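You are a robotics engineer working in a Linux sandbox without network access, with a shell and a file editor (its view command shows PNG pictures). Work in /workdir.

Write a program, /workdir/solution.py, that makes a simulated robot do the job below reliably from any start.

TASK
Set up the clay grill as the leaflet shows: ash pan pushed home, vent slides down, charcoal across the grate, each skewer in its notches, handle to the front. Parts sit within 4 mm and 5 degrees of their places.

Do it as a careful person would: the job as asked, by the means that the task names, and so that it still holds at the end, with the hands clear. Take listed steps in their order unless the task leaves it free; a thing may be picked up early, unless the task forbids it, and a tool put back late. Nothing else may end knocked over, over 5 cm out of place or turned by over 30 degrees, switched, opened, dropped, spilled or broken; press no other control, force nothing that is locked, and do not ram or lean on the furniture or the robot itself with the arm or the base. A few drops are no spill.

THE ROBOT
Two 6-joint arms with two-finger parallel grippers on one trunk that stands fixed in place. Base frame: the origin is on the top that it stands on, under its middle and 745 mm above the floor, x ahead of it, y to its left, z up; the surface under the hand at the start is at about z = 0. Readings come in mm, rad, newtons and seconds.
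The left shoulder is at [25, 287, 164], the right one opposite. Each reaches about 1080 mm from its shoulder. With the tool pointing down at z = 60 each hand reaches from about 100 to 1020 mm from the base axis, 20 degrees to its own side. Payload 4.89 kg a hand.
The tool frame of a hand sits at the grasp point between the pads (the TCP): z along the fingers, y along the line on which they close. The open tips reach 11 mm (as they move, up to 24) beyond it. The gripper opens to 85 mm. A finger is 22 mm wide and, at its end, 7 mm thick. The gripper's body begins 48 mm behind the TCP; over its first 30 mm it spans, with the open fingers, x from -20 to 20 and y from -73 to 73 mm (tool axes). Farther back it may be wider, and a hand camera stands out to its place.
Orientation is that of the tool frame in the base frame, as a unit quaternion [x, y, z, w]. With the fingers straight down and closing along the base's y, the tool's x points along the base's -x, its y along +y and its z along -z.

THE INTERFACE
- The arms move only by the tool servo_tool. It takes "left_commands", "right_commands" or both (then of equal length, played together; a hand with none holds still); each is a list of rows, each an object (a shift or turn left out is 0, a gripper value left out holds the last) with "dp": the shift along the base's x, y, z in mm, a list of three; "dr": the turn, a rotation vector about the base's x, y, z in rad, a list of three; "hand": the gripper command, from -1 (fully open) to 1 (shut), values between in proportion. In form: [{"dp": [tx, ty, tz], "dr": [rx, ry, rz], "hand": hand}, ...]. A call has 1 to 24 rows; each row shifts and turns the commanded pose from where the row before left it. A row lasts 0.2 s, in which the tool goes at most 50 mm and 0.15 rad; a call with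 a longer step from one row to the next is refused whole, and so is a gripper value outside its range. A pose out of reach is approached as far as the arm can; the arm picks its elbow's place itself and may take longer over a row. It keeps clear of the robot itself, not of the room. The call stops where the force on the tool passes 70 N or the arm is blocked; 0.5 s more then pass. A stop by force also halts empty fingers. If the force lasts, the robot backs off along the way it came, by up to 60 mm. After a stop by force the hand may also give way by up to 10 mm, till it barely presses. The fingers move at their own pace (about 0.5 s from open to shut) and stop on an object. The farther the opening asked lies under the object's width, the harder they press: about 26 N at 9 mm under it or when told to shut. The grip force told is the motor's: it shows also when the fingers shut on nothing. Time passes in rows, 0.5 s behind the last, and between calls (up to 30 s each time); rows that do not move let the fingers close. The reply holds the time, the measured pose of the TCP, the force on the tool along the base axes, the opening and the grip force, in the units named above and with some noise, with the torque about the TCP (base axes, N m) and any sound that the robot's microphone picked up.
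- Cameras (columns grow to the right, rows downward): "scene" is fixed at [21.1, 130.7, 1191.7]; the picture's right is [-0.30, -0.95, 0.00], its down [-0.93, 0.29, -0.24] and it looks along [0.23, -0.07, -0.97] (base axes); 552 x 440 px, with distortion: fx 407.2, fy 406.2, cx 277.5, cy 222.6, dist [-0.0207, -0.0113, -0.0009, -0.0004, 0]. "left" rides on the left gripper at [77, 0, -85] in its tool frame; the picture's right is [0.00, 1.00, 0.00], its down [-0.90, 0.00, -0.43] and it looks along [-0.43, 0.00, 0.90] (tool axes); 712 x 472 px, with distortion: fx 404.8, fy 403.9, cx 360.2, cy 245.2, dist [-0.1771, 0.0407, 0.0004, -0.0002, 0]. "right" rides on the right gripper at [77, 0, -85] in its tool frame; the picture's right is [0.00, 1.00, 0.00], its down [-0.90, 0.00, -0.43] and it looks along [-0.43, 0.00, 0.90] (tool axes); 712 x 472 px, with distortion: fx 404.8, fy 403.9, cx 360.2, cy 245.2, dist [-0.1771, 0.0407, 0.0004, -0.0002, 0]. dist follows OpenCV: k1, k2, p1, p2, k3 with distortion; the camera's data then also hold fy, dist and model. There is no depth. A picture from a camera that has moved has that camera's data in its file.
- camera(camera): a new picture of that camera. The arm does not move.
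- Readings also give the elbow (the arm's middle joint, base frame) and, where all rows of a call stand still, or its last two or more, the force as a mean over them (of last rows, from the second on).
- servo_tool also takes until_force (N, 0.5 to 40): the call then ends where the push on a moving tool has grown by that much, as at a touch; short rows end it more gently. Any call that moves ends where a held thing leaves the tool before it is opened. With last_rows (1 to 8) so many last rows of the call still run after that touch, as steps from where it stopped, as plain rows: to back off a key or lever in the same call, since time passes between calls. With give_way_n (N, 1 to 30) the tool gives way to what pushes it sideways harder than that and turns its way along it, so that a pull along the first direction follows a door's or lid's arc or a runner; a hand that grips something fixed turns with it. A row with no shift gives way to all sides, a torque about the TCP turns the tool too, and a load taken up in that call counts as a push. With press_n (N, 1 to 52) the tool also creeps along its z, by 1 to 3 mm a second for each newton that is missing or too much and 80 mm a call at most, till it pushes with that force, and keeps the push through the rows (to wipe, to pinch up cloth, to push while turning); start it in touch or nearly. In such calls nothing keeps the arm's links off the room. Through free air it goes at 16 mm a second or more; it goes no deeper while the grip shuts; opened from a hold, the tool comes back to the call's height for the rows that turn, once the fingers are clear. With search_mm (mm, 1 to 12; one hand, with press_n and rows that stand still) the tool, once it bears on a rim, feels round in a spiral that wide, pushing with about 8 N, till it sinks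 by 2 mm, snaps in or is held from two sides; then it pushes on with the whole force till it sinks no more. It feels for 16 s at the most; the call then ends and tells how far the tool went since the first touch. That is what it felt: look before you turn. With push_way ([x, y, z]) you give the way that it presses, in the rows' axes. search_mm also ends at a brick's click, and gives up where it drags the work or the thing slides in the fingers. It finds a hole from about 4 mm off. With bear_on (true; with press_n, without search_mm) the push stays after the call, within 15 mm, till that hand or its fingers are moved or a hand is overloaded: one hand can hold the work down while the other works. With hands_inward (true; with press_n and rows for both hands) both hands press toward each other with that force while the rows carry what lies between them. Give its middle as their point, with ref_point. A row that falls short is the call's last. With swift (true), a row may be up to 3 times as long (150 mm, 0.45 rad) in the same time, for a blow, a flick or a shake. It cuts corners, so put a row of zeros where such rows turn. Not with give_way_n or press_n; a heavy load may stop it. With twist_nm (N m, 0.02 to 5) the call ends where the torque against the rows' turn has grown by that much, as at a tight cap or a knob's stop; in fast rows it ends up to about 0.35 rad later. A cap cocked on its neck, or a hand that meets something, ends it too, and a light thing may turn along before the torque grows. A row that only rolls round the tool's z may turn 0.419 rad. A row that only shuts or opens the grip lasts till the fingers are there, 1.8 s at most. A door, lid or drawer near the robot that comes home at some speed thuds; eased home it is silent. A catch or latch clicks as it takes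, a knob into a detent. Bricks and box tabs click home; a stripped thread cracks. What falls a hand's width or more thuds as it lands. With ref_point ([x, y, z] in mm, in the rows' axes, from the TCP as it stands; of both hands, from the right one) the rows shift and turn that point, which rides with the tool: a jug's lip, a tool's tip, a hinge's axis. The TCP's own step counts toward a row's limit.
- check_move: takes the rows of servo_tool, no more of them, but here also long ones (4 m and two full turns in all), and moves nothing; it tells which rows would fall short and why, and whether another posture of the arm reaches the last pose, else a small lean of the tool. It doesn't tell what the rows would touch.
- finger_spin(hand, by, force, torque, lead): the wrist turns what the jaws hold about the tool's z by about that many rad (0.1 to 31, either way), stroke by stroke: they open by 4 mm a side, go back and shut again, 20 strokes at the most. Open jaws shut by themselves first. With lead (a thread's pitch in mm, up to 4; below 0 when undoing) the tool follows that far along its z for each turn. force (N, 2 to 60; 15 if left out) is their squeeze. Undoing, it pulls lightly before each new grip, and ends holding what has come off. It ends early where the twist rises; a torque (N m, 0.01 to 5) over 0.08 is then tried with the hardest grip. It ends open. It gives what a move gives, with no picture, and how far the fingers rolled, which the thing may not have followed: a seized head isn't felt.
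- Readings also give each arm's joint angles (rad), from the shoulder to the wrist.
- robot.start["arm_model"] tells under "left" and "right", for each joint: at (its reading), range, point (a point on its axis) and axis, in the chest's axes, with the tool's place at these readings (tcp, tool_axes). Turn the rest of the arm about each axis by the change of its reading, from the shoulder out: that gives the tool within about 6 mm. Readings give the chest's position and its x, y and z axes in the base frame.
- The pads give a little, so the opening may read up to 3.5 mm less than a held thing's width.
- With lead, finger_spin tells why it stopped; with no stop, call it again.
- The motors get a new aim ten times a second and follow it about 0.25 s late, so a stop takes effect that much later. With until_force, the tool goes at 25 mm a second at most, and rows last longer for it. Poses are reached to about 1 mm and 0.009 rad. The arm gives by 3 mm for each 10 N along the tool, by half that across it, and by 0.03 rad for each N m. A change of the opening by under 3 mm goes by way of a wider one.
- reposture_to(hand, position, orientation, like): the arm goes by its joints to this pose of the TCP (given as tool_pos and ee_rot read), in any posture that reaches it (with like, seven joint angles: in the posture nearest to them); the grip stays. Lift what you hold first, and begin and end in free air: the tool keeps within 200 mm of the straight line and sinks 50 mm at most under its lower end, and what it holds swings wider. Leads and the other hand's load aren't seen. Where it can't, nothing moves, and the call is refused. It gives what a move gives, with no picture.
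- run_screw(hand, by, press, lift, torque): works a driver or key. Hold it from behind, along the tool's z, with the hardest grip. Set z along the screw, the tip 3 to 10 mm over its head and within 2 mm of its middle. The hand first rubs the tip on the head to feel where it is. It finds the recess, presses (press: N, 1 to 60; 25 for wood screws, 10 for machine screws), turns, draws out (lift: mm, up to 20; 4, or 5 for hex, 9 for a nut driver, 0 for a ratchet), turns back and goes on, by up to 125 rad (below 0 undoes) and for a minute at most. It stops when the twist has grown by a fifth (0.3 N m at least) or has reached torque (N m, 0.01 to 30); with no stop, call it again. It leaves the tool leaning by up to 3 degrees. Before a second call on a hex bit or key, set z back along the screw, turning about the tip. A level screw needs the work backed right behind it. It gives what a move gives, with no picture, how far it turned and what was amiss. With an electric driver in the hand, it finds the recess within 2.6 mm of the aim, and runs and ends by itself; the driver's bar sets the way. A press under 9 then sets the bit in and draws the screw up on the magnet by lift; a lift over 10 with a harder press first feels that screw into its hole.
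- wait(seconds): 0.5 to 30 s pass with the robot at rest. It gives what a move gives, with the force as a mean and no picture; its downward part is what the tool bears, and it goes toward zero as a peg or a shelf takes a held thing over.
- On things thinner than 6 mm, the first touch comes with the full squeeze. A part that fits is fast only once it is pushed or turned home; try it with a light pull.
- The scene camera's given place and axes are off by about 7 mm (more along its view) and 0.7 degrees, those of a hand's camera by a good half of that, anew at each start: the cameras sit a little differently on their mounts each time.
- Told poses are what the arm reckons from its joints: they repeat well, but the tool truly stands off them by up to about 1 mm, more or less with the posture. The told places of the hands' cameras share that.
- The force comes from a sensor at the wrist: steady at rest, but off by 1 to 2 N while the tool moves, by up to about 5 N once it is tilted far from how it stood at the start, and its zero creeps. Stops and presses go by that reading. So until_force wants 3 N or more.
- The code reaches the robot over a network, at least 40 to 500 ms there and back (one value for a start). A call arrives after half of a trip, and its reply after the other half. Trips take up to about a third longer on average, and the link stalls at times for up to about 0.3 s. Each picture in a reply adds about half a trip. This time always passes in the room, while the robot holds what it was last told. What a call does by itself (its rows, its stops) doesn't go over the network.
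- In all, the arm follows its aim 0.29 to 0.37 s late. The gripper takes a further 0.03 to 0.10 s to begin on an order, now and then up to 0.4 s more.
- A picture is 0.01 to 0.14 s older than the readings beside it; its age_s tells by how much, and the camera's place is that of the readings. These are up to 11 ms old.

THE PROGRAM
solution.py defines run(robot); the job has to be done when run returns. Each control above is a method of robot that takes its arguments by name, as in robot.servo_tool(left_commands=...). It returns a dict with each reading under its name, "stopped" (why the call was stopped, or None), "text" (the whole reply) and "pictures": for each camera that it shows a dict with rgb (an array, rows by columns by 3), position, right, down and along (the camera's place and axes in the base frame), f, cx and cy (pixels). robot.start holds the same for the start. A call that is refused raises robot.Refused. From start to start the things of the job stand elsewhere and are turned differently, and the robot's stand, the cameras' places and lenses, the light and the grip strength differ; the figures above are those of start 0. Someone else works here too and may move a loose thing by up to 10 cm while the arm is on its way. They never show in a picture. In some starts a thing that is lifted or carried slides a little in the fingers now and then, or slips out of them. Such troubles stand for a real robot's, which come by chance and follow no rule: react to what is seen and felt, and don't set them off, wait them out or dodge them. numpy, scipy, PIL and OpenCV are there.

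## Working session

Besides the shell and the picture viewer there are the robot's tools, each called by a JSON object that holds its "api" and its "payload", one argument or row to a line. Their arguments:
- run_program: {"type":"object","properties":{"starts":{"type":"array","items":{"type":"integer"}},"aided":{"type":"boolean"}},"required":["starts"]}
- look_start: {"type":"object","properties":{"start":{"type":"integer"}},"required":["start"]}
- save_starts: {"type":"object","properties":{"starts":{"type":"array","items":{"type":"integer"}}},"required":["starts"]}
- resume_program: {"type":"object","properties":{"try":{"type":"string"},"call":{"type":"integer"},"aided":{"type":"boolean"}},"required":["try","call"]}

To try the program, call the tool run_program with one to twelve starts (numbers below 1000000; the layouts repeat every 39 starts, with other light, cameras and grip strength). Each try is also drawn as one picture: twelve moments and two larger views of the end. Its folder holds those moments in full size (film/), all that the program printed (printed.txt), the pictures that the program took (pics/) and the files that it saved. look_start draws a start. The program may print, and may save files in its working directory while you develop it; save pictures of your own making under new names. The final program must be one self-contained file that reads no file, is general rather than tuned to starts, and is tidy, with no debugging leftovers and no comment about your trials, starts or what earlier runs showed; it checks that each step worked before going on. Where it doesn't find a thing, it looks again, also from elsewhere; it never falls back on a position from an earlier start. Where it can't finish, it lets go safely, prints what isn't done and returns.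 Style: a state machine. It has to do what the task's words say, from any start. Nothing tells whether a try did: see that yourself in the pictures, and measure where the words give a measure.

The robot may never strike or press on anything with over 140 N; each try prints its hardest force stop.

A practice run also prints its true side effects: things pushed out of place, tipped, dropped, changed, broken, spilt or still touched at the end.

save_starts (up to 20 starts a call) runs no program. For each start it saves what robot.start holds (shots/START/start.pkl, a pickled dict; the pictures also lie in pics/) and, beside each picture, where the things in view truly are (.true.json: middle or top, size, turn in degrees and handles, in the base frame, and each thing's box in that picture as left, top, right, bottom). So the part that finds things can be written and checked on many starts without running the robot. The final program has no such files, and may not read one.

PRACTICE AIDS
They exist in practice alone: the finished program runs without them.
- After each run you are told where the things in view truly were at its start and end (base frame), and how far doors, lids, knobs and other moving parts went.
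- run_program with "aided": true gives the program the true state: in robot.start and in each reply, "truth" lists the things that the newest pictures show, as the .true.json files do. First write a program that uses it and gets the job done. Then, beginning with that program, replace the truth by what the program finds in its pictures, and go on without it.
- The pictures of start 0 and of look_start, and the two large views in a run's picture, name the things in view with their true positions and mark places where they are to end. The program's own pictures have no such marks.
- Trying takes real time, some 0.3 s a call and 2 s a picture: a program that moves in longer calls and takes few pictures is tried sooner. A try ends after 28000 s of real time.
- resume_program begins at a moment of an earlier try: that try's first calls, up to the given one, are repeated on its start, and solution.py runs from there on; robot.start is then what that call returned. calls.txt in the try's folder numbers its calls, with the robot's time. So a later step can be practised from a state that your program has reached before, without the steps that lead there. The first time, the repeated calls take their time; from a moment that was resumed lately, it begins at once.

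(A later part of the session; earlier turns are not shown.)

{"api": "run_program", "payload": {
  "starts": [113,114,115,117,118,119,120,121,122,123,124,125],
  "aided": true
}}

```text
start 113: the program ran to its end; ended at 752 s after 399 calls; force stops 0; side effects: none; picture: runs/051_start113/film.png
truly, at the start (base frame, mm): clay grill middle [450.0, 14.0, 58.0], turned -92.0 degrees; ash pan middle [252.0, 64.0, 15.0], turned -82.0 degrees; fire grate middle [184.0, 288.0, 11.0], turned -96.0 degrees; charcoal log middle [157.0, -147.0, 18.0], turned 98.0 degrees; charcoal log middle [285.0, -104.0, 18.0], turned -97.0 degrees; charcoal log middle [265.0, -438.0, 18.0], turned -34.0 degrees; vent slide middle [275.0, -181.0, 22.0], turned -58.0 degrees; vent slide middle [436.0, -167.0, 22.0], turned 115.0 degrees; rim frame middle [445.0, 300.0, 13.0], turned -94.0 degrees; notched bar middle [557.0, 330.0, 8.0], turned -90.0 degrees; notched bar middle [564.0, -114.0, 8.0], turned -91.0 degrees; dumpling skewer middle [439.0, -304.0, 18.0], turned -90.0 degrees; leek skewer middle [394.0, -451.0, 11.0], turned 2.0 degrees; meatball skewer middle [438.0, -252.0, 18.0], turned -90.0 degrees; leaflet middle [675.0, 253.0, 133.0], turned -90.0 degrees; square dish middle [440.0, -304.0, 6.0], turned -90.0 degrees
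truly, at the end (base frame, mm): clay grill middle [450.0, 14.0, 58.0], turned -92.0 degrees; ash pan middle [425.0, 14.0, 41.0], turned -92.0 degrees; fire grate middle [451.0, 14.0, 69.0], turned -92.0 degrees; charcoal log middle [447.0, -52.0, 82.0], turned 88.0 degrees; charcoal log middle [452.0, 80.0, 82.0], turned -92.0 degrees; charcoal log middle [450.0, 14.0, 82.0], turned 89.0 degrees; vent slide middle [456.0, 155.0, 52.0], turned 88.0 degrees; vent slide middle [444.0, -126.0, 52.0], turned -92.0 degrees; rim frame middle [450.0, 15.0, 116.0], turned -92.0 degrees; notched bar middle [395.0, 16.0, 127.0], turned -92.0 degrees; notched bar middle [505.0, 13.0, 127.0], turned -92.0 degrees; dumpling skewer middle [437.0, 81.0, 130.0], turned -92.0 degrees; leek skewer middle [431.0, 15.0, 130.0], turned -92.0 degrees; meatball skewer middle [431.0, -51.0, 130.0], turned -92.0 degrees
Setback: the right hand stopped on its way: stopped in row 3 (right hand): the held thing left the 
The grill is set up.
calls 399 pics 92 time 751.8 cpu 76.530216094

start 114: the program ran to its end; ended at 735 s after 416 calls; force stops 0; side effects: none; picture: runs/051_start114/film.png
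truly, at the start (base frame, mm): clay grill middle [489.0, 32.0, 58.0], turned -93.0 degrees; ash pan middle [290.0, 103.0, 15.0], turned 136.0 degrees; fire grate middle [241.0, 353.0, 11.0], turned -80.0 degrees; charcoal log middle [574.0, -165.0, 18.0], turned 88.0 degrees; charcoal log middle [271.0, -312.0, 18.0], turned -33.0 degrees; vent slide middle [289.0, -178.0, 22.0], turned -88.0 degrees; vent slide middle [388.0, -166.0, 22.0], turned 109.0 degrees; rim frame middle [419.0, 365.0, 13.0], turned -98.0 degrees; notched bar middle [548.0, 372.0, 8.0], turned -94.0 degrees; notched bar middle [718.0, -108.0, 8.0], turned -110.0 degrees; dumpling skewer middle [485.0, -353.0, 18.0], turned -99.0 degrees; leek skewer middle [476.0, -404.0, 16.0], turned -99.0 degrees; meatball skewer middle [493.0, -302.0, 18.0], turned -99.0 degrees; leaflet middle [679.0, 290.0, 133.0], turned -89.0 degrees; square dish middle [486.0, -353.0, 6.0], turned -99.0 degrees
truly, at the end (base frame, mm): clay grill middle [489.0, 32.0, 58.0], turned -93.0 degrees; ash pan middle [463.0, 32.0, 41.0], turned -93.0 degrees; fire grate middle [488.0, 31.0, 69.0], turned -93.0 degrees; charcoal log middle [486.0, -34.0, 82.0], turned 87.0 degrees; charcoal log middle [491.0, 97.0, 82.0], turned 88.0 degrees; charcoal log middle [487.0, 31.0, 82.0], turned 87.0 degrees; vent slide middle [483.0, -109.0, 52.0], turned -93.0 degrees; vent slide middle [496.0, 172.0, 52.0], turned 87.0 degrees; rim frame middle [490.0, 31.0, 116.0], turned -93.0 degrees; notched bar middle [435.0, 33.0, 127.0], turned -93.0 degrees; notched bar middle [545.0, 28.0, 127.0], turned -93.0 degrees; dumpling skewer middle [476.0, 98.0, 130.0], turned -92.0 degrees; leek skewer middle [472.0, 32.0, 130.0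], turned -93.0 degrees; meatball skewer middle [472.0, -34.0, 130.0], turned -93.0 degrees
The grill is set up.
calls 416 pics 96 time 734.8 cpu 87.652809781

start 115: the program ran to its end; ended at 1059 s after 535 calls; force stops 0; side effects: none; picture: runs/051_start115/film.png
truly, at the start (base frame, mm): clay grill middle [450.0, 19.0, 58.0], turned -88.0 degrees; ash pan middle [239.0, 123.0, 15.0], turned 170.0 degrees; fire grate middle [209.0, 335.0, 11.0], turned 94.0 degrees; charcoal log middle [296.0, -43.0, 18.0], turned 146.0 degrees; charcoal log middle [114.0, -262.0, 18.0], turned 88.0 degrees; charcoal log middle [131.0, -126.0, 18.0], turned 173.0 degrees; vent slide middle [280.0, -172.0, 22.0], turned -71.0 degrees; vent slide middle [473.0, -165.0, 22.0], turned 104.0 degrees; rim frame middle [449.0, 323.0, 13.0], turned -91.0 degrees; notched bar middle [552.0, 325.0, 8.0], turned -93.0 degrees; notched bar middle [647.0, -135.0, 8.0], turned 98.0 degrees; dumpling skewer middle [386.0, -315.0, 18.0], turned -102.0 degrees; leek skewer middle [373.0, -422.0, 12.0], turned 109.0 degrees; meatball skewer middle [397.0, -264.0, 18.0], turned -102.0 degrees; leaflet middle [687.0, 303.0, 133.0], turned -92.0 degrees; square dish middle [387.0, -315.0, 6.0], turned -102.0 degrees
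truly, at the end (base frame, mm): clay grill middle [450.0, 19.0, 58.0], turned -88.0 degrees; ash pan middle [424.0, 19.0, 41.0], turned -88.0 degrees; fire grate middle [451.0, 19.0, 69.0], turned -88.0 degrees; charcoal log middle [453.0, -47.0, 82.0], turned 92.0 degrees; charcoal log middle [450.0, 18.0, 82.0], turned 93.0 degrees; charcoal log middle [448.0, 84.0, 82.0], turned -88.0 degrees; vent slide middle [455.0, -121.0, 52.0], turned -88.0 degrees; vent slide middle [444.0, 160.0, 52.0], turned 92.0 degrees; rim frame middle [449.0, 18.0, 116.0], turned -87.0 degrees; notched bar middle [394.0, 16.0, 127.0], turned -87.0 degrees; notched bar middle [505.0, 20.0, 127.0], turned 92.0 degrees; dumpling skewer middle [432.0, 84.0, 130.0], turned -88.0 degrees; leek skewer middle [432.0, 17.0, 130.0], turned -88.0 degrees; meatball skewer middle [436.0, -49.0, 130.0], turned -88.0 degrees
Setback: the left hand stopped on its way: stopped in row 6 (left hand): the held thing left the to
Setback: the vent slide is not where it was seen
Setback: the vent slide stays 34 mm short of its place
Setback: the vent slide is not where it was seen
The grill is set up.
calls 535 pics 119 time 1058.5 cpu 96.854504105

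start 117: the program ran to its end; ended at 811 s after 409 calls; force stops 0; side effects: none; picture: runs/051_start117/film.png
truly, at the start (base frame, mm): clay grill middle [445.0, -33.0, 58.0], turned 81.0 degrees; ash pan middle [262.0, -55.0, 15.0], turned -90.0 degrees; fire grate middle [204.0, 316.0, 11.0], turned -94.0 degrees; charcoal log middle [112.0, 114.0, 18.0], turned -3.0 degrees; charcoal log middle [104.0, -136.0, 18.0], turned -131.0 degrees; charcoal log middle [195.0, -212.0, 18.0], turned -174.0 degrees; vent slide middle [335.0, -239.0, 22.0], turned -97.0 degrees; vent slide middle [434.0, -221.0, 22.0], turned 110.0 degrees; rim frame middle [372.0, 269.0, 13.0], turned 92.0 degrees; notched bar middle [518.0, 331.0, 8.0], turned -91.0 degrees; notched bar middle [615.0, -309.0, 8.0], turned -108.0 degrees; dumpling skewer middle [318.0, -376.0, 18.0], turned -86.0 degrees; leek skewer middle [341.0, -484.0, 12.0], turned -119.0 degrees; meatball skewer middle [315.0, -324.0, 18.0], turned -86.0 degrees; leaflet middle [649.0, 230.0, 133.0], turned -90.0 degrees; square dish middle [319.0, -376.0, 6.0], turned -86.0 degrees
truly, at the end (base frame, mm): clay grill middle [444.0, -32.0, 58.0], turned 82.0 degrees; ash pan middle [470.0, -35.0, 41.0], turned 82.0 degrees; fire grate middle [444.0, -33.0, 69.0], turned 81.0 degrees; charcoal log middle [454.0, 34.0, 82.0], turned 81.0 degrees; charcoal log middle [436.0, -98.0, 82.0], turned -99.0 degrees; charcoal log middle [445.0, -32.0, 82.0], turned -98.0 degrees; vent slide middle [423.0, -172.0, 52.0], turned -98.0 degrees; vent slide middle [465.0, 107.0, 52.0], turned 82.0 degrees; rim frame middle [445.0, -33.0, 116.0], turned 82.0 degrees; notched bar middle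 [500.0, -41.0, 127.0], turned -99.0 degrees; notched bar middle [391.0, -25.0, 127.0], turned -99.0 degrees; dumpling skewer middle [452.0, -101.0, 130.0], turned 82.0 degrees; leek skewer middle [461.0, -35.0, 130.0], turned 82.0 degrees; meatball skewer middle [470.0, 29.0, 130.0], turned 81.0 degrees; pine panel middle [401.0, 700.0, 78.0], turned -90.0 degrees; pine panel middle [357.0, 700.0, 78.0], turned -90.0 degrees
The grill is set up.
calls 409 pics 88 time 811.1 cpu 78.728112629

start 118: the program ran to its end; ended at 839 s after 384 calls; force stops 0; side effects: none; picture: runs/051_start118/film.png
truly, at the start (base frame, mm): clay grill middle [467.0, 40.0, 58.0], turned -95.0 degrees; ash pan middle [300.0, 62.0, 15.0], turned -89.0 degrees; fire grate middle [272.0, 331.0, 11.0], turned -109.0 degrees; charcoal log middle [242.0, -293.0, 18.0], turned 156.0 degrees; charcoal log middle [179.0, 118.0, 18.0], turned -170.0 degrees; charcoal log middle [256.0, -444.0, 18.0], turned 36.0 degrees; vent slide middle [372.0, -150.0, 22.0], turned -76.0 degrees; vent slide middle [505.0, -158.0, 22.0], turned 116.0 degrees; rim frame middle [449.0, 367.0, 13.0], turned 91.0 degrees; notched bar middle [566.0, 341.0, 8.0], turned -91.0 degrees; notched bar middle [672.0, -141.0, 8.0], turned 136.0 degrees; dumpling skewer middle [444.0, -303.0, 18.0], turned -95.0 degrees; leek skewer middle [439.0, -355.0, 16.0], turned -95.0 degrees; meatball skewer middle [449.0, -251.0, 18.0], turned -95.0 degrees; leaflet middle [690.0, 276.0, 133.0], turned -89.0 degrees; square dish middle [445.0, -303.0, 6.0], turned -95.0 degrees
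truly, at the end (base frame, mm): clay grill middle [467.0, 40.0, 58.0], turned -95.0 degrees; ash pan middle [442.0, 42.0, 41.0], turned -95.0 degrees; fire grate middle [468.0, 41.0, 69.0], turned -95.0 degrees; charcoal log middle [464.0, -24.0, 82.0], turned -95.0 degrees; charcoal log middle [473.0, 107.0, 82.0], turned -95.0 degrees; charcoal log middle [469.0, 41.0, 82.0], turned 86.0 degrees; vent slide middle [455.0, -100.0, 52.0], turned -95.0 degrees; vent slide middle [479.0, 180.0, 52.0], turned 85.0 degrees; rim frame middle [468.0, 40.0, 116.0], turned 85.0 degrees; notched bar middle [523.0, 36.0, 127.0], turned -95.0 degrees; notched bar middle [414.0, 44.0, 127.0], turned 85.0 degrees; dumpling skewer middle [456.0, 106.0, 130.0], turned -94.0 degrees; leek skewer middle [449.0, 41.0, 130.0], turned -94.0 degrees; meatball skewer middle [446.0, -25.0, 130.0], turned -94.0 degrees
Setback: the leek skewer is not where it was seen
The grill is set up.
calls 384 pics 91 time 839.0 cpu 81.929254247

start 119: the program ran to its end; ended at 709 s after 375 calls; force stops 0; side effects: none; picture: runs/051_start119/film.png
truly, at the start (base frame, mm): clay grill middle [466.0, 23.0, 58.0], turned -97.0 degrees; ash pan middle [278.0, 35.0, 15.0], turned -93.0 degrees; fire grate middle [253.0, 283.0, 11.0], turned -118.0 degrees; charcoal log middle [241.0, -413.0, 18.0], turned -29.0 degrees; charcoal log middle [230.0, -139.0, 18.0], turned -177.0 degrees; charcoal log middle [148.0, -118.0, 18.0], turned -38.0 degrees; vent slide middle [343.0, -201.0, 22.0], turned -104.0 degrees; vent slide middle [446.0, -148.0, 22.0], turned 88.0 degrees; rim frame middle [437.0, 353.0, 13.0], turned -89.0 degrees; notched bar middle [561.0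, 310.0, 8.0], turned -91.0 degrees; notched bar middle [645.0, -186.0, 8.0], turned -175.0 degrees; dumpling skewer middle [461.0, -337.0, 18.0], turned -102.0 degrees; leek skewer middle [463.0, -445.0, 12.0], turned 129.0 degrees; meatball skewer middle [472.0, -286.0, 18.0], turned -102.0 degrees; leaflet middle [694.0, 302.0, 133.0], turned -89.0 degrees; square dish middle [462.0, -337.0, 6.0], turned -102.0 degrees
truly, at the end (base frame, mm): clay grill middle [466.0, 23.0, 58.0], turned -97.0 degrees; ash pan middle [441.0, 25.0, 41.0], turned -97.0 degrees; fire grate middle [465.0, 23.0, 69.0], turned -97.0 degrees; charcoal log middle [465.0, 23.0, 82.0], turned 83.0 degrees; charcoal log middle [473.0, 88.0, 82.0], turned -97.0 degrees; charcoal log middle [457.0, -41.0, 82.0], turned -98.0 degrees; vent slide middle [483.0, 163.0, 52.0], turned 83.0 degrees; vent slide middle [449.0, -117.0, 52.0], turned -97.0 degrees; rim frame middle [467.0, 22.0, 116.0], turned -97.0 degrees; notched bar middle [521.0, 15.0, 127.0], turned -97.0 degrees; notched bar middle [412.0, 29.0, 127.0], turned -97.0 degrees; dumpling skewer middle [459.0, 89.0, 130.0], turned -98.0 degrees; leek skewer middle [448.0, 24.0, 130.0], turned -97.0 degrees; meatball skewer middle [442.0, -41.0, 130.0], turned -97.0 degrees
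The grill is set up.
calls 375 pics 89 time 708.9 cpu 73.793283297

start 120: the program ran to its end; ended at 839 s after 416 calls; force stops 0; side effects: none; picture: runs/051_start120/film.png
truly, at the start (base frame, mm): clay grill middle [445.0, -158.0, 58.0], turned -87.0 degrees; ash pan middle [236.0, -131.0, 15.0], turned 17.0 degrees; fire grate middle [179.0, 98.0, 11.0], turned -111.0 degrees; charcoal log middle [264.0, -442.0, 18.0], turned 14.0 degrees; charcoal log middle [217.0, -331.0, 18.0], turned -41.0 degrees; charcoal log middle [179.0, -551.0, 18.0], turned -178.0 degrees; vent slide middle [315.0, -283.0, 22.0], turned -85.0 degrees; vent slide middle [485.0, -360.0, 22.0], turned 108.0 degrees; rim frame middle [368.0, 167.0, 13.0], turned -87.0 degrees; notched bar middle [522.0, 151.0, 8.0], turned -88.0 degrees; notched bar middle [670.0, -415.0, 8.0], turned -128.0 degrees; dumpling skewer middle [428.0, -547.0, 18.0], turned -72.0 degrees; leek skewer middle [444.0, -596.0, 16.0], turned -72.0 degrees; meatball skewer middle [412.0, -497.0, 18.0], turned -72.0 degrees; leaflet middle [691.0, 53.0, 133.0], turned -88.0 degrees; square dish middle [429.0, -546.0, 6.0], turned -72.0 degrees
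truly, at the end (base frame, mm): clay grill middle [445.0, -158.0, 58.0], turned -87.0 degrees; ash pan middle [420.0, -159.0, 41.0], turned -87.0 degrees; fire grate middle [446.0, -158.0, 69.0], turned -87.0 degrees; charcoal log middle [449.0, -225.0, 82.0], turned -88.0 degrees; charcoal log middle [440.0, -91.0, 82.0], turned -92.0 degrees; charcoal log middle [446.0, -158.0, 82.0], turned -87.0 degrees; vent slide middle [453.0, -298.0, 52.0], turned -87.0 degrees; vent slide middle [439.0, -17.0, 52.0], turned 93.0 degrees; rim frame middle [446.0, -157.0, 116.0], turned -87.0 degrees; notched bar middle [390.0, -160.0, 127.0], turned -88.0 degrees; notched bar middle [500.0, -155.0, 127.0], turned -87.0 degrees; dumpling skewer middle [426.0, -93.0, 130.0], turned -87.0 degrees; leek skewer middle [428.0, -158.0, 130.0], turned -87.0 degrees; meatball skewer middle [432.0, -225.0, 130.0], turned -88.0 degrees; pine panel middle [406.0, 550.0, 78.0], turned -90.0 degrees; maple panel middle [355.0, 550.0, 78.0], turned -90.0 degrees
Setback: the left log lies 2 mm and 5 degrees off its place
Setback: the log has slid too far in the fingers
Not done: left log
calls 416 pics 94 time 839.3 cpu 78.90769726

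start 121: the program ran to its end; ended at 716 s after 375 calls; force stops 0; side effects: none; picture: runs/051_start121/film.png
truly, at the start (base frame, mm): clay grill middle [460.0, 30.0, 58.0], turned -87.0 degrees; ash pan middle [275.0, 77.0, 15.0], turned -80.0 degrees; fire grate middle [213.0, 316.0, 11.0], turned -118.0 degrees; charcoal log middle [122.0, -106.0, 18.0], turned 65.0 degrees; charcoal log middle [297.0, -88.0, 18.0], turned -84.0 degrees; charcoal log middle [207.0, -254.0, 18.0], turned 72.0 degrees; vent slide middle [317.0, -193.0, 22.0], turned -95.0 degrees; vent slide middle [470.0, -188.0, 22.0], turned 113.0 degrees; rim frame middle [458.0, 378.0, 13.0], turned -90.0 degrees; notched bar middle [557.0, 330.0, 8.0], turned -90.0 degrees; notched bar middle [606.0, -159.0, 8.0], turned -68.0 degrees; dumpling skewer middle [413.0, -349.0, 18.0], turned -72.0 degrees; leek skewer middle [429.0, -398.0, 16.0], turned -72.0 degrees; meatball skewer middle [397.0, -299.0, 18.0], turned -72.0 degrees; leaflet middle [683.0, 242.0, 133.0], turned -92.0 degrees; square dish middle [415.0, -348.0, 6.0], turned -72.0 degrees
truly, at the end (base frame, mm): clay grill middle [460.0, 30.0, 58.0], turned -87.0 degrees; ash pan middle [435.0, 28.0, 41.0], turned -87.0 degrees; fire grate middle [460.0, 29.0, 69.0], turned -87.0 degrees; charcoal log middle [463.0, -36.0, 82.0], turned 93.0 degrees; charcoal log middle [456.0, 95.0, 82.0], turned -87.0 degrees; charcoal log middle [460.0, 29.0, 82.0], turned 93.0 degrees; vent slide middle [468.0, -111.0, 52.0], turned -87.0 degrees; rim frame middle [460.0, 29.0, 116.0], turned -87.0 degrees; notched bar middle [405.0, 26.0, 127.0], turned -88.0 degrees; notched bar middle [515.0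, 31.0, 127.0], turned -87.0 degrees; dumpling skewer middle [443.0, 95.0, 130.0], turned -87.0 degrees; leek skewer middle [443.0, 28.0, 130.0], turned -87.0 degrees; meatball skewer middle [447.0, -37.0, 130.0], turned -87.0 degrees
The grill is set up.
calls 375 pics 84 time 715.9 cpu 78.73681045

start 122: the program ran to its end; ended at 904 s after 468 calls; force stops 0; side effects: none; picture: runs/051_start122/film.png
truly, at the start (base frame, mm): clay grill middle [477.0, 42.0, 58.0], turned -90.0 degrees; ash pan middle [303.0, 18.0, 15.0], turned -176.0 degrees; fire grate middle [283.0, 392.0, 11.0], turned 102.0 degrees; charcoal log middle [283.0, -177.0, 18.0], turned 39.0 degrees; charcoal log middle [195.0, -290.0, 18.0], turned 112.0 degrees; charcoal log middle [277.0, -405.0, 18.0], turned 79.0 degrees; vent slide middle [387.0, -151.0, 22.0], turned -122.0 degrees; vent slide middle [550.0, -133.0, 22.0], turned 179.0 degrees; rim frame middle [444.0, 331.0, 13.0], turned -91.0 degrees; notched bar middle [557.0, 330.0, 8.0], turned -90.0 degrees; notched bar middle [610.0, -131.0, 8.0], turned -91.0 degrees; dumpling skewer middle [443.0, -330.0, 18.0], turned -85.0 degrees; leek skewer middle [447.0, -382.0, 16.0], turned -85.0 degrees; meatball skewer middle [438.0, -278.0, 18.0], turned -85.0 degrees; square dish middle [444.0, -330.0, 6.0], turned -85.0 degrees; leaflet middle [684.0, 258.0, 133.0], turned -93.0 degrees
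truly, at the end (base frame, mm): clay grill middle [477.0, 42.0, 58.0], turned -90.0 degrees; ash pan middle [452.0, 43.0, 41.0], turned -90.0 degrees; fire grate middle [476.0, 42.0, 69.0], turned 90.0 degrees; charcoal log middle [478.0, 107.0, 82.0], turned 90.0 degrees; charcoal log middle [479.0, 42.0, 82.0], turned -89.0 degrees; charcoal log middle [477.0, -24.0, 82.0], turned 90.0 degrees; vent slide middle [477.0, -99.0, 52.0], turned -90.0 degrees; vent slide middle [477.0, 182.0, 52.0], turned 90.0 degrees; rim frame middle [478.0, 42.0, 116.0], turned -90.0 degrees; notched bar middle [424.0, 42.0, 127.0], turned -90.0 degrees; notched bar middle [532.0, 42.0, 127.0], turned -90.0 degrees; dumpling skewer middle [463.0, 108.0, 130.0], turned -90.0 degrees; leek skewer middle [462.0, 42.0, 130.0], turned -90.0 degrees; meatball skewer middle [463.0, -23.0, 130.0], turned -90.0 degrees
Setback: the right hand stopped on its way: stopped in row 3 (right hand): the held thing left the 
Setback: the right hand stopped on its way: stopped in row 1 (right hand): the held thing left the 
The grill is set up.
calls 468 pics 105 time 903.9 cpu 92.949140675

start 123: the program ran to its end; ended at 732 s after 399 calls; force stops 0; side effects: none; picture: runs/051_start123/film.png
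truly, at the start (base frame, mm): clay grill middle [410.0, -70.0, 58.0], turned -90.0 degrees; ash pan middle [220.0, -19.0, 15.0], turned 84.0 degrees; fire grate middle [155.0, 223.0, 11.0], turned -112.0 degrees; charcoal log middle [187.0, -215.0, 18.0], turned -18.0 degrees; vent slide middle [331.0, -265.0, 22.0], turned -54.0 degrees; vent slide middle [434.0, -266.0, 22.0], turned 87.0 degrees; rim frame middle [353.0, 231.0, 13.0], turned -91.0 degrees; notched bar middle [480.0, 285.0, 8.0], turned -99.0 degrees; notched bar middle [557.0, -200.0, 8.0], turned 104.0 degrees; dumpling skewer middle [439.0, -440.0, 18.0], turned -101.0 degrees; leek skewer middle [429.0, -491.0, 16.0], turned -101.0 degrees; meatball skewer middle [449.0, -389.0, 18.0], turned -101.0 degrees; leaflet middle [638.0, 200.0, 133.0], turned -91.0 degrees; square dish middle [440.0, -440.0, 6.0], turned -101.0 degrees
truly, at the end (base frame, mm): clay grill middle [410.0, -70.0, 58.0], turned -90.0 degrees; ash pan middle [384.0, -70.0, 41.0], turned -90.0 degrees; fire grate middle [411.0, -71.0, 69.0], turned -90.0 degrees; charcoal log middle [412.0, -4.0, 82.0], turned -90.0 degrees; charcoal log middle [411.0, -69.0, 82.0], turned -90.0 degrees; charcoal log middle [410.0, -137.0, 82.0], turned -91.0 degrees; vent slide middle [411.0, 71.0, 52.0], turned 90.0 degrees; vent slide middle [411.0, -211.0, 52.0], turned -90.0 degrees; rim frame middle [410.0, -70.0, 116.0], turned -90.0 degrees; notched bar middle [356.0, -69.0, 127.0], turned -90.0 degrees; notched bar middle [465.0, -69.0, 127.0], turned 90.0 degrees; dumpling skewer middle [394.0, -4.0, 130.0], turned -90.0 degrees; leek skewer middle [393.0, -70.0, 130.0], turned -90.0 degrees; meatball skewer middle [395.0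, -135.0, 130.0], turned -90.0 degrees; pine panel middle [400.0, 650.0, 78.0], turned -90.0 degrees; pine panel middle [356.0, 650.0, 78.0], turned -90.0 degrees
The grill is set up.
calls 399 pics 89 time 732.0 cpu 71.100831681

start 124: the program ran to its end; ended at 814 s after 429 calls; force stops 0; side effects: none; picture: runs/051_start124/film.png
truly, at the start (base frame, mm): clay grill middle [448.0, 25.0, 58.0], turned -90.0 degrees; ash pan middle [260.0, 48.0, 15.0], turned -62.0 degrees; fire grate middle [209.0, 284.0, 11.0], turned 99.0 degrees; charcoal log middle [192.0, -144.0, 18.0], turned -97.0 degrees; charcoal log middle [301.0, -161.0, 18.0], turned 97.0 degrees; charcoal log middle [203.0, -273.0, 18.0], turned 53.0 degrees; vent slide middle [385.0, -174.0, 22.0], turned 164.0 degrees; vent slide middle [517.0, -159.0, 22.0], turned 82.0 degrees; rim frame middle [418.0, 367.0, 13.0], turned -75.0 degrees; notched bar middle [554.0, 353.0, 8.0], turned -89.0 degrees; notched bar middle [677.0, -218.0, 8.0], turned -50.0 degrees; dumpling skewer middle [426.0, -315.0, 18.0], turned -90.0 degrees; leek skewer middle [426.0, -367.0, 16.0], turned -90.0 degrees; meatball skewer middle [426.0, -263.0, 18.0], turned -90.0 degrees; leaflet middle [691.0, 314.0, 133.0], turned -92.0 degrees; square dish middle [427.0, -315.0, 6.0], turned -90.0 degrees
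truly, at the end (base frame, mm): clay grill middle [448.0, 25.0, 58.0], turned -90.0 degrees; ash pan middle [422.0, 26.0, 41.0], turned -90.0 degrees; fire grate middle [448.0, 24.0, 69.0], turned 90.0 degrees; charcoal log middle [447.0, -42.0, 82.0], turned -90.0 degrees; charcoal log middle [449.0, 89.0, 82.0], turned 90.0 degrees; charcoal log middle [447.0, 24.0, 82.0], turned 88.0 degrees; vent slide middle [447.0, -116.0, 52.0], turned -90.0 degrees; vent slide middle [449.0, 166.0, 52.0], turned 90.0 degrees; rim frame middle [448.0, 24.0, 116.0], turned -90.0 degrees; notched bar middle [503.0, 24.0, 127.0], turned -90.0 degrees; notched bar middle [392.0, 24.0, 127.0], turned -90.0 degrees; dumpling skewer middle [433.0, 91.0, 130.0], turned -90.0 degrees; leek skewer middle [430.0, 24.0, 130.0], turned -90.0 degrees; meatball skewer middle [431.0, -41.0, 130.0], turned -90.0 degrees
Setback: the log is not where it was seen
The grill is set up.
calls 429 pics 101 time 814.4 cpu 90.286085688

start 125: the program ran to its end; ended at 770 s after 413 calls; force stops 0; side effects: none; picture: runs/051_start125/film.png
truly, at the start (base frame, mm): clay grill middle [457.0, 32.0, 58.0], turned -91.0 degrees; ash pan middle [265.0, 53.0, 15.0], turned -101.0 degrees; fire grate middle [214.0, 296.0, 11.0], turned -110.0 degrees; charcoal log middle [235.0, -151.0, 18.0], turned 58.0 degrees; charcoal log middle [201.0, -307.0, 18.0], turned -84.0 degrees; charcoal log middle [323.0, -470.0, 18.0], turned 19.0 degrees; vent slide middle [337.0, -124.0, 22.0], turned -51.0 degrees; vent slide middle [417.0, -145.0, 22.0], turned -179.0 degrees; rim frame middle [442.0, 351.0, 13.0], turned -101.0 degrees; notched bar middle [563.0, 326.0,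 8.0], turned -88.0 degrees; notched bar middle [645.0, -237.0, 8.0], turned 100.0 degrees; dumpling skewer middle [425.0, -305.0, 18.0], turned -91.0 degrees; leek skewer middle [424.0, -357.0, 16.0], turned -91.0 degrees; meatball skewer middle [426.0, -253.0, 18.0], turned -91.0 degrees; leaflet middle [692.0, 311.0, 133.0], turned -92.0 degrees; square dish middle [426.0, -305.0, 6.0], turned -91.0 degrees
truly, at the end (base frame, mm): clay grill middle [457.0, 32.0, 58.0], turned -91.0 degrees; ash pan middle [431.0, 32.0, 41.0], turned -91.0 degrees; fire grate middle [456.0, 32.0, 69.0], turned -91.0 degrees; charcoal log middle [460.0, 99.0, 82.0], turned 88.0 degrees; charcoal log middle [458.0, 32.0, 82.0], turned -91.0 degrees; charcoal log middle [455.0, -33.0, 82.0], turned 89.0 degrees; vent slide middle [454.0, -109.0, 52.0], turned -91.0 degrees; rim frame middle [457.0, 32.0, 116.0], turned -91.0 degrees; notched bar middle [512.0, 30.0, 127.0], turned -91.0 degrees; notched bar middle [402.0, 33.0, 127.0], turned 88.0 degrees; dumpling skewer middle [442.0, 97.0, 130.0], turned -91.0 degrees; leek skewer middle [439.0, 31.0, 130.0], turned -91.0 degrees; meatball skewer middle [440.0, -34.0, 130.0], turned -92.0 degrees
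Setback: the rim frame is not where it was seen
Setback: the meatball skewer is not where it was seen
The grill is set up.
calls 413 pics 101 time 769.5 cpu 96.349997928
```

```bash
cd /workdir; awk '/PLAN log/{p=1} /PLAN rim/{p=0} p' runs/051_start120/log.txt | cut -c1-200 | head -70
```

```text
[135 t=313] PLAN log at [ 215.7 -331.2   17.8] -> left log right lean 20 x [0.  0.9 0.3] open 63 cost 5.4 cpu 1.1
    fit v[35] log s=0.93 last=[0.93, 37.9] d=[-0.  -0.8 -0.4] r=[0. 0. 0.] vs truth [-1.3 -1.  -0.6] yaw 0.6 tilt 0.0/0
    fit v[35, 36] log s=0.97 last=[0.95, 44.92] d=[1.2 1.4 0.1] r=[ 0.  0. -0.] vs truth [-0.2  0.4 -0.6] yaw 0.5 tilt 0.0/0
    gap 40.7 21.0
    fit v[37] log held s=0.83 last=[0.83, 32.52] d=[ 0.4 -0.1 -0.6] r=[0.2 0.2 0.2] vs truth [ 0.  -0.1 -0.3] yaw -0.5 tilt 3.5/4
    fit v[37] grill s=0.99 last=[0.99, 143.36] d=[-0.2  0.1 -0. ] r=[0. 0. 0.] vs truth [0.4 0.1 5. ] yaw -0.4 tilt 0.0/0
    seated off [-2.3 -0.3  3.9] [0.  3.5 0. ] squeeze 20.8 tries 0
    fit v[38, 39] grill s=1.00 last=[0.99, 204.5] d=[ 0.  -0.2  0. ] r=[ 0.  0. -0.] vs truth [ 0.5 -0.1  5.1] yaw -0.4 tilt 0.0/0
    fit v[38, 39] log s=0.83 last=[0.84, 25.87] d=[-1.4  0.6  0.3] r=[ 0.4 -0.  -5. ] vs truth [ 1.1 -0.6  0.1] yaw -0.4 tilt 0.4/0
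    fit v[38, 39, 40, 41] grill s=1.00 last=[0.99, 218.8] d=[ 0.  -0.  -0.1] r=[ 0.  0. -0.] vs truth [ 0.5 -0.1  4.9] yaw -0.4 tilt 0.0/0
    fit v[38, 39, 40, 41] log s=0.90 last=[0.88, 23.06] d=[-1.6  0.6  0.1] r=[ 0.4 -0.  -5. ] vs truth [ 0.9 -0.6 -0.1] yaw -0.4 tilt 0.4/0
Setback: the left log lies 2 mm and 5 degrees off its place
    fit v[42] grill s=0.99 last=[0.99, 310.1] d=[-0.1 -0.2  0.6] r=[ 0.  0. -0.] vs truth [ 0.3 -0.3  5.6] yaw -0.4 tilt 0.0/0
[168 t=375] sight_grill up to v42 [] []
[168 t=375] PLAN log at [ 264.2 -444.7   17.8] -> right log right lean 20 x [-0.  -0.9 -0.3] open 63 cost 5.9 cpu 0.5
    fit v[43] log s=0.95 last=[0.95, 55.82] d=[ 0.3  1.8 -0.5] r=[0. 0. 0.] vs truth [ 0.5 -0.8 -0.7] yaw -0.1 tilt 0.0/0
    fit v[43, 44] log s=0.98 last=[0.97, 65.77] d=[-0.2  0.9  0.1] r=[0. 0. 0.] vs truth [ 0.4  0.1 -0.7] yaw -0.1 tilt 0.0/0
    gap 40.7 21.1
    fit v[45] log held s=0.86 last=[0.86, 42.31] d=[-0.3  0.  -0. ] r=[-0.1  0.6  0.2] vs truth [0.1 0.2 0.3] yaw -0.3 tilt 3.4/3
    fit v[45] grill s=0.86 last=[0.86, 152.13] d=[-0.3  0.4  0. ] r=[ 0.   0.  -0.1] vs truth [0.1 0.1 5. ] yaw -0.5 tilt 0.0/0
    seated off [1.7 0.9 6. ] [-0.3 -3.6  0.2] squeeze 20.4 tries 0
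    fit v[46, 47] grill s=0.96 last=[0.99, 231.53] d=[ 0.5  0.  -0.1] r=[0. 0. 0.] vs truth [0.6 0.1 5. ] yaw -0.4 tilt 0.0/0
    fit v[46, 47] log s=0.89 last=[0.82, 22.04] d=[-0.  -1.1 -0. ] r=[-0.4  0.  -0.8] vs truth [-0.4  0.1 -0.2] yaw -0.2 tilt 0.4/0
    VERIFY right log [ 1.1 -0.1  0.5] [-0.1 -0.3 -0.8]
[191 t=420] PLAN log at [ 178.5 -551.3   17.8] -> middle log right lean 30 x [0.  0.9 0.5] open 63 cost 7.3 cpu 0.2
    fit v[48] log s=0.93 last=[0.93, 41.98] d=[ 0.5  0.4 -0.3] r=[ 0.   0.  -0.1] vs truth [ 0.   0.  -0.5] yaw 0.4 tilt 0.0/0
    fit v[48, 49] log s=0.97 last=[0.93, 41.62] d=[-0.1 -0.2  0.1] r=[0. 0. 0.] vs truth [-0.1 -0.2 -0.4] yaw 0.4 tilt 0.0/0
    gap 40.7 21.1
    fit v[50] log held s=0.77 last=[0.77, 22.99] d=[-0.3  0.  -1.6] r=[  0.4 -20.7   0.2] vs truth [1.1 0.6 1.4] yaw 0.8 tilt 20.4/21
    fit v[50] grill s=0.99 last=[0.99, 193.08] d=[0.1 0.3 0.2] r=[0. 0. 0.] vs truth [0.7 0.4 5.2] yaw -0.4 tilt 0.0/0
Setback: the log has slid too far in the fingers
      stop: stopped in row 13 (right hand): touch [-0.2  0.   1.1] at [0.3 0.1 0.6] [ 0.2  0.3 -0.2] []
    seated off [0.3 0.1 0.6] [ 0.2  0.3 -0.2] squeeze 20.7 tries 0
   MOVED sight_grill charcoal log [599.0, -214.0, 18.0] -120.0 tilt 0
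    fit v[51] grill s=0.97 last=[0.97, 315.62] d=[-0.9 -0.8  0.3] r=[0. 0. 0.] vs truth [-0.1 -0.4  5.4] yaw -0.4 tilt 0.0/0
[217 t=473] sight_grill up to v51 [] []
[217 t=473] PLAN log at [ 600.  -214.    17.8] -> middle log right lean 0 x [-0. -1. -0.] open 63 cost 4.5 cpu 1.2
    fit v[52] log s=0.95 last=[0.95, 47.45] d=[-0.9  0.5 -0.3] r=[ 0.   0.  -0.2] vs truth [ 0.1  0.5 -0.5] yaw -0.2 tilt 0.0/0
    fit v[52, 53] log s=0.98 last=[0.95, 51.08] d=[-0.1 -0.4  0.1] r=[ 0.  0. -0.] vs truth [-0.1  0.1 -0.4] yaw -0.2 tilt 0.0/0
    gap 40.7 20.6
    fit v[54] log held s=0.89 last=[0.89, 41.9] d=[-0.5  0.2 -1.4] r=[-0.5  2.8  0.2] vs truth [-0.6 -0.3  0.9] yaw -0.3 tilt 2.6/0
    fit v[54] grill s=0.99 last=[0.99, 161.78] d=[0.5 0.6 0.1] r=[ 0.   0.  -0.1] vs truth [0.4 0.2 5.2] yaw -0.4 tilt 0.0/0
    fit v[54, 55] log held s=0.87 last=[0.79, 41.55] d=[-0.1 -0.  -0.1] r=[ 0.2  0.3 -0.1] vs truth [-0.4 -0.2  1.7] yaw -0.3 tilt 0.3/2
    fit v[55] grill s=0.99 last=[0.99, 161.26] d=[0.4 0.1 0.2] r=[0. 0. 0.] vs truth [0.8 0.2 5.2] yaw -0.4 tilt 0.0/0
      stop: stopped in row 11 (right hand): touch [-0.1 -0.5  0.5] at [0.6 0.4 3. ] [-0.  -0.   0.1] []
    seated off [0.6 0.4 3. ] [-0.  -0.   0.1] squeeze 20.9 tries 0
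    fit v[56, 57] grill s=1.00 last=[1.0, 275.7] d=[-0.6 -0.1  0.1] r=[ 0.  0. -0.] vs truth [0.2 0.1 5.1] yaw -0.5 tilt 0.0/0
    fit v[56, 57] log s=0.91 last=[0.87, 30.09] d=[1.8 0.1 0.7] r=[ 0.1 -0.2  0.3] vs truth [1.  0.3 0.5] yaw -0.2 tilt 0.2/0
    fit v[56, 57] log s=0.86 last=[0.73, 11.65] d=[-1.5 -0.   0.5] r=[-0.1 -0.2  0.2] vs truth [-2.4  0.1  0.3] yaw -0.0 tilt 0.4/0
    VERIFY middle log [-0.1  1.8  1.2] [0.2 0.1 0.3]
```

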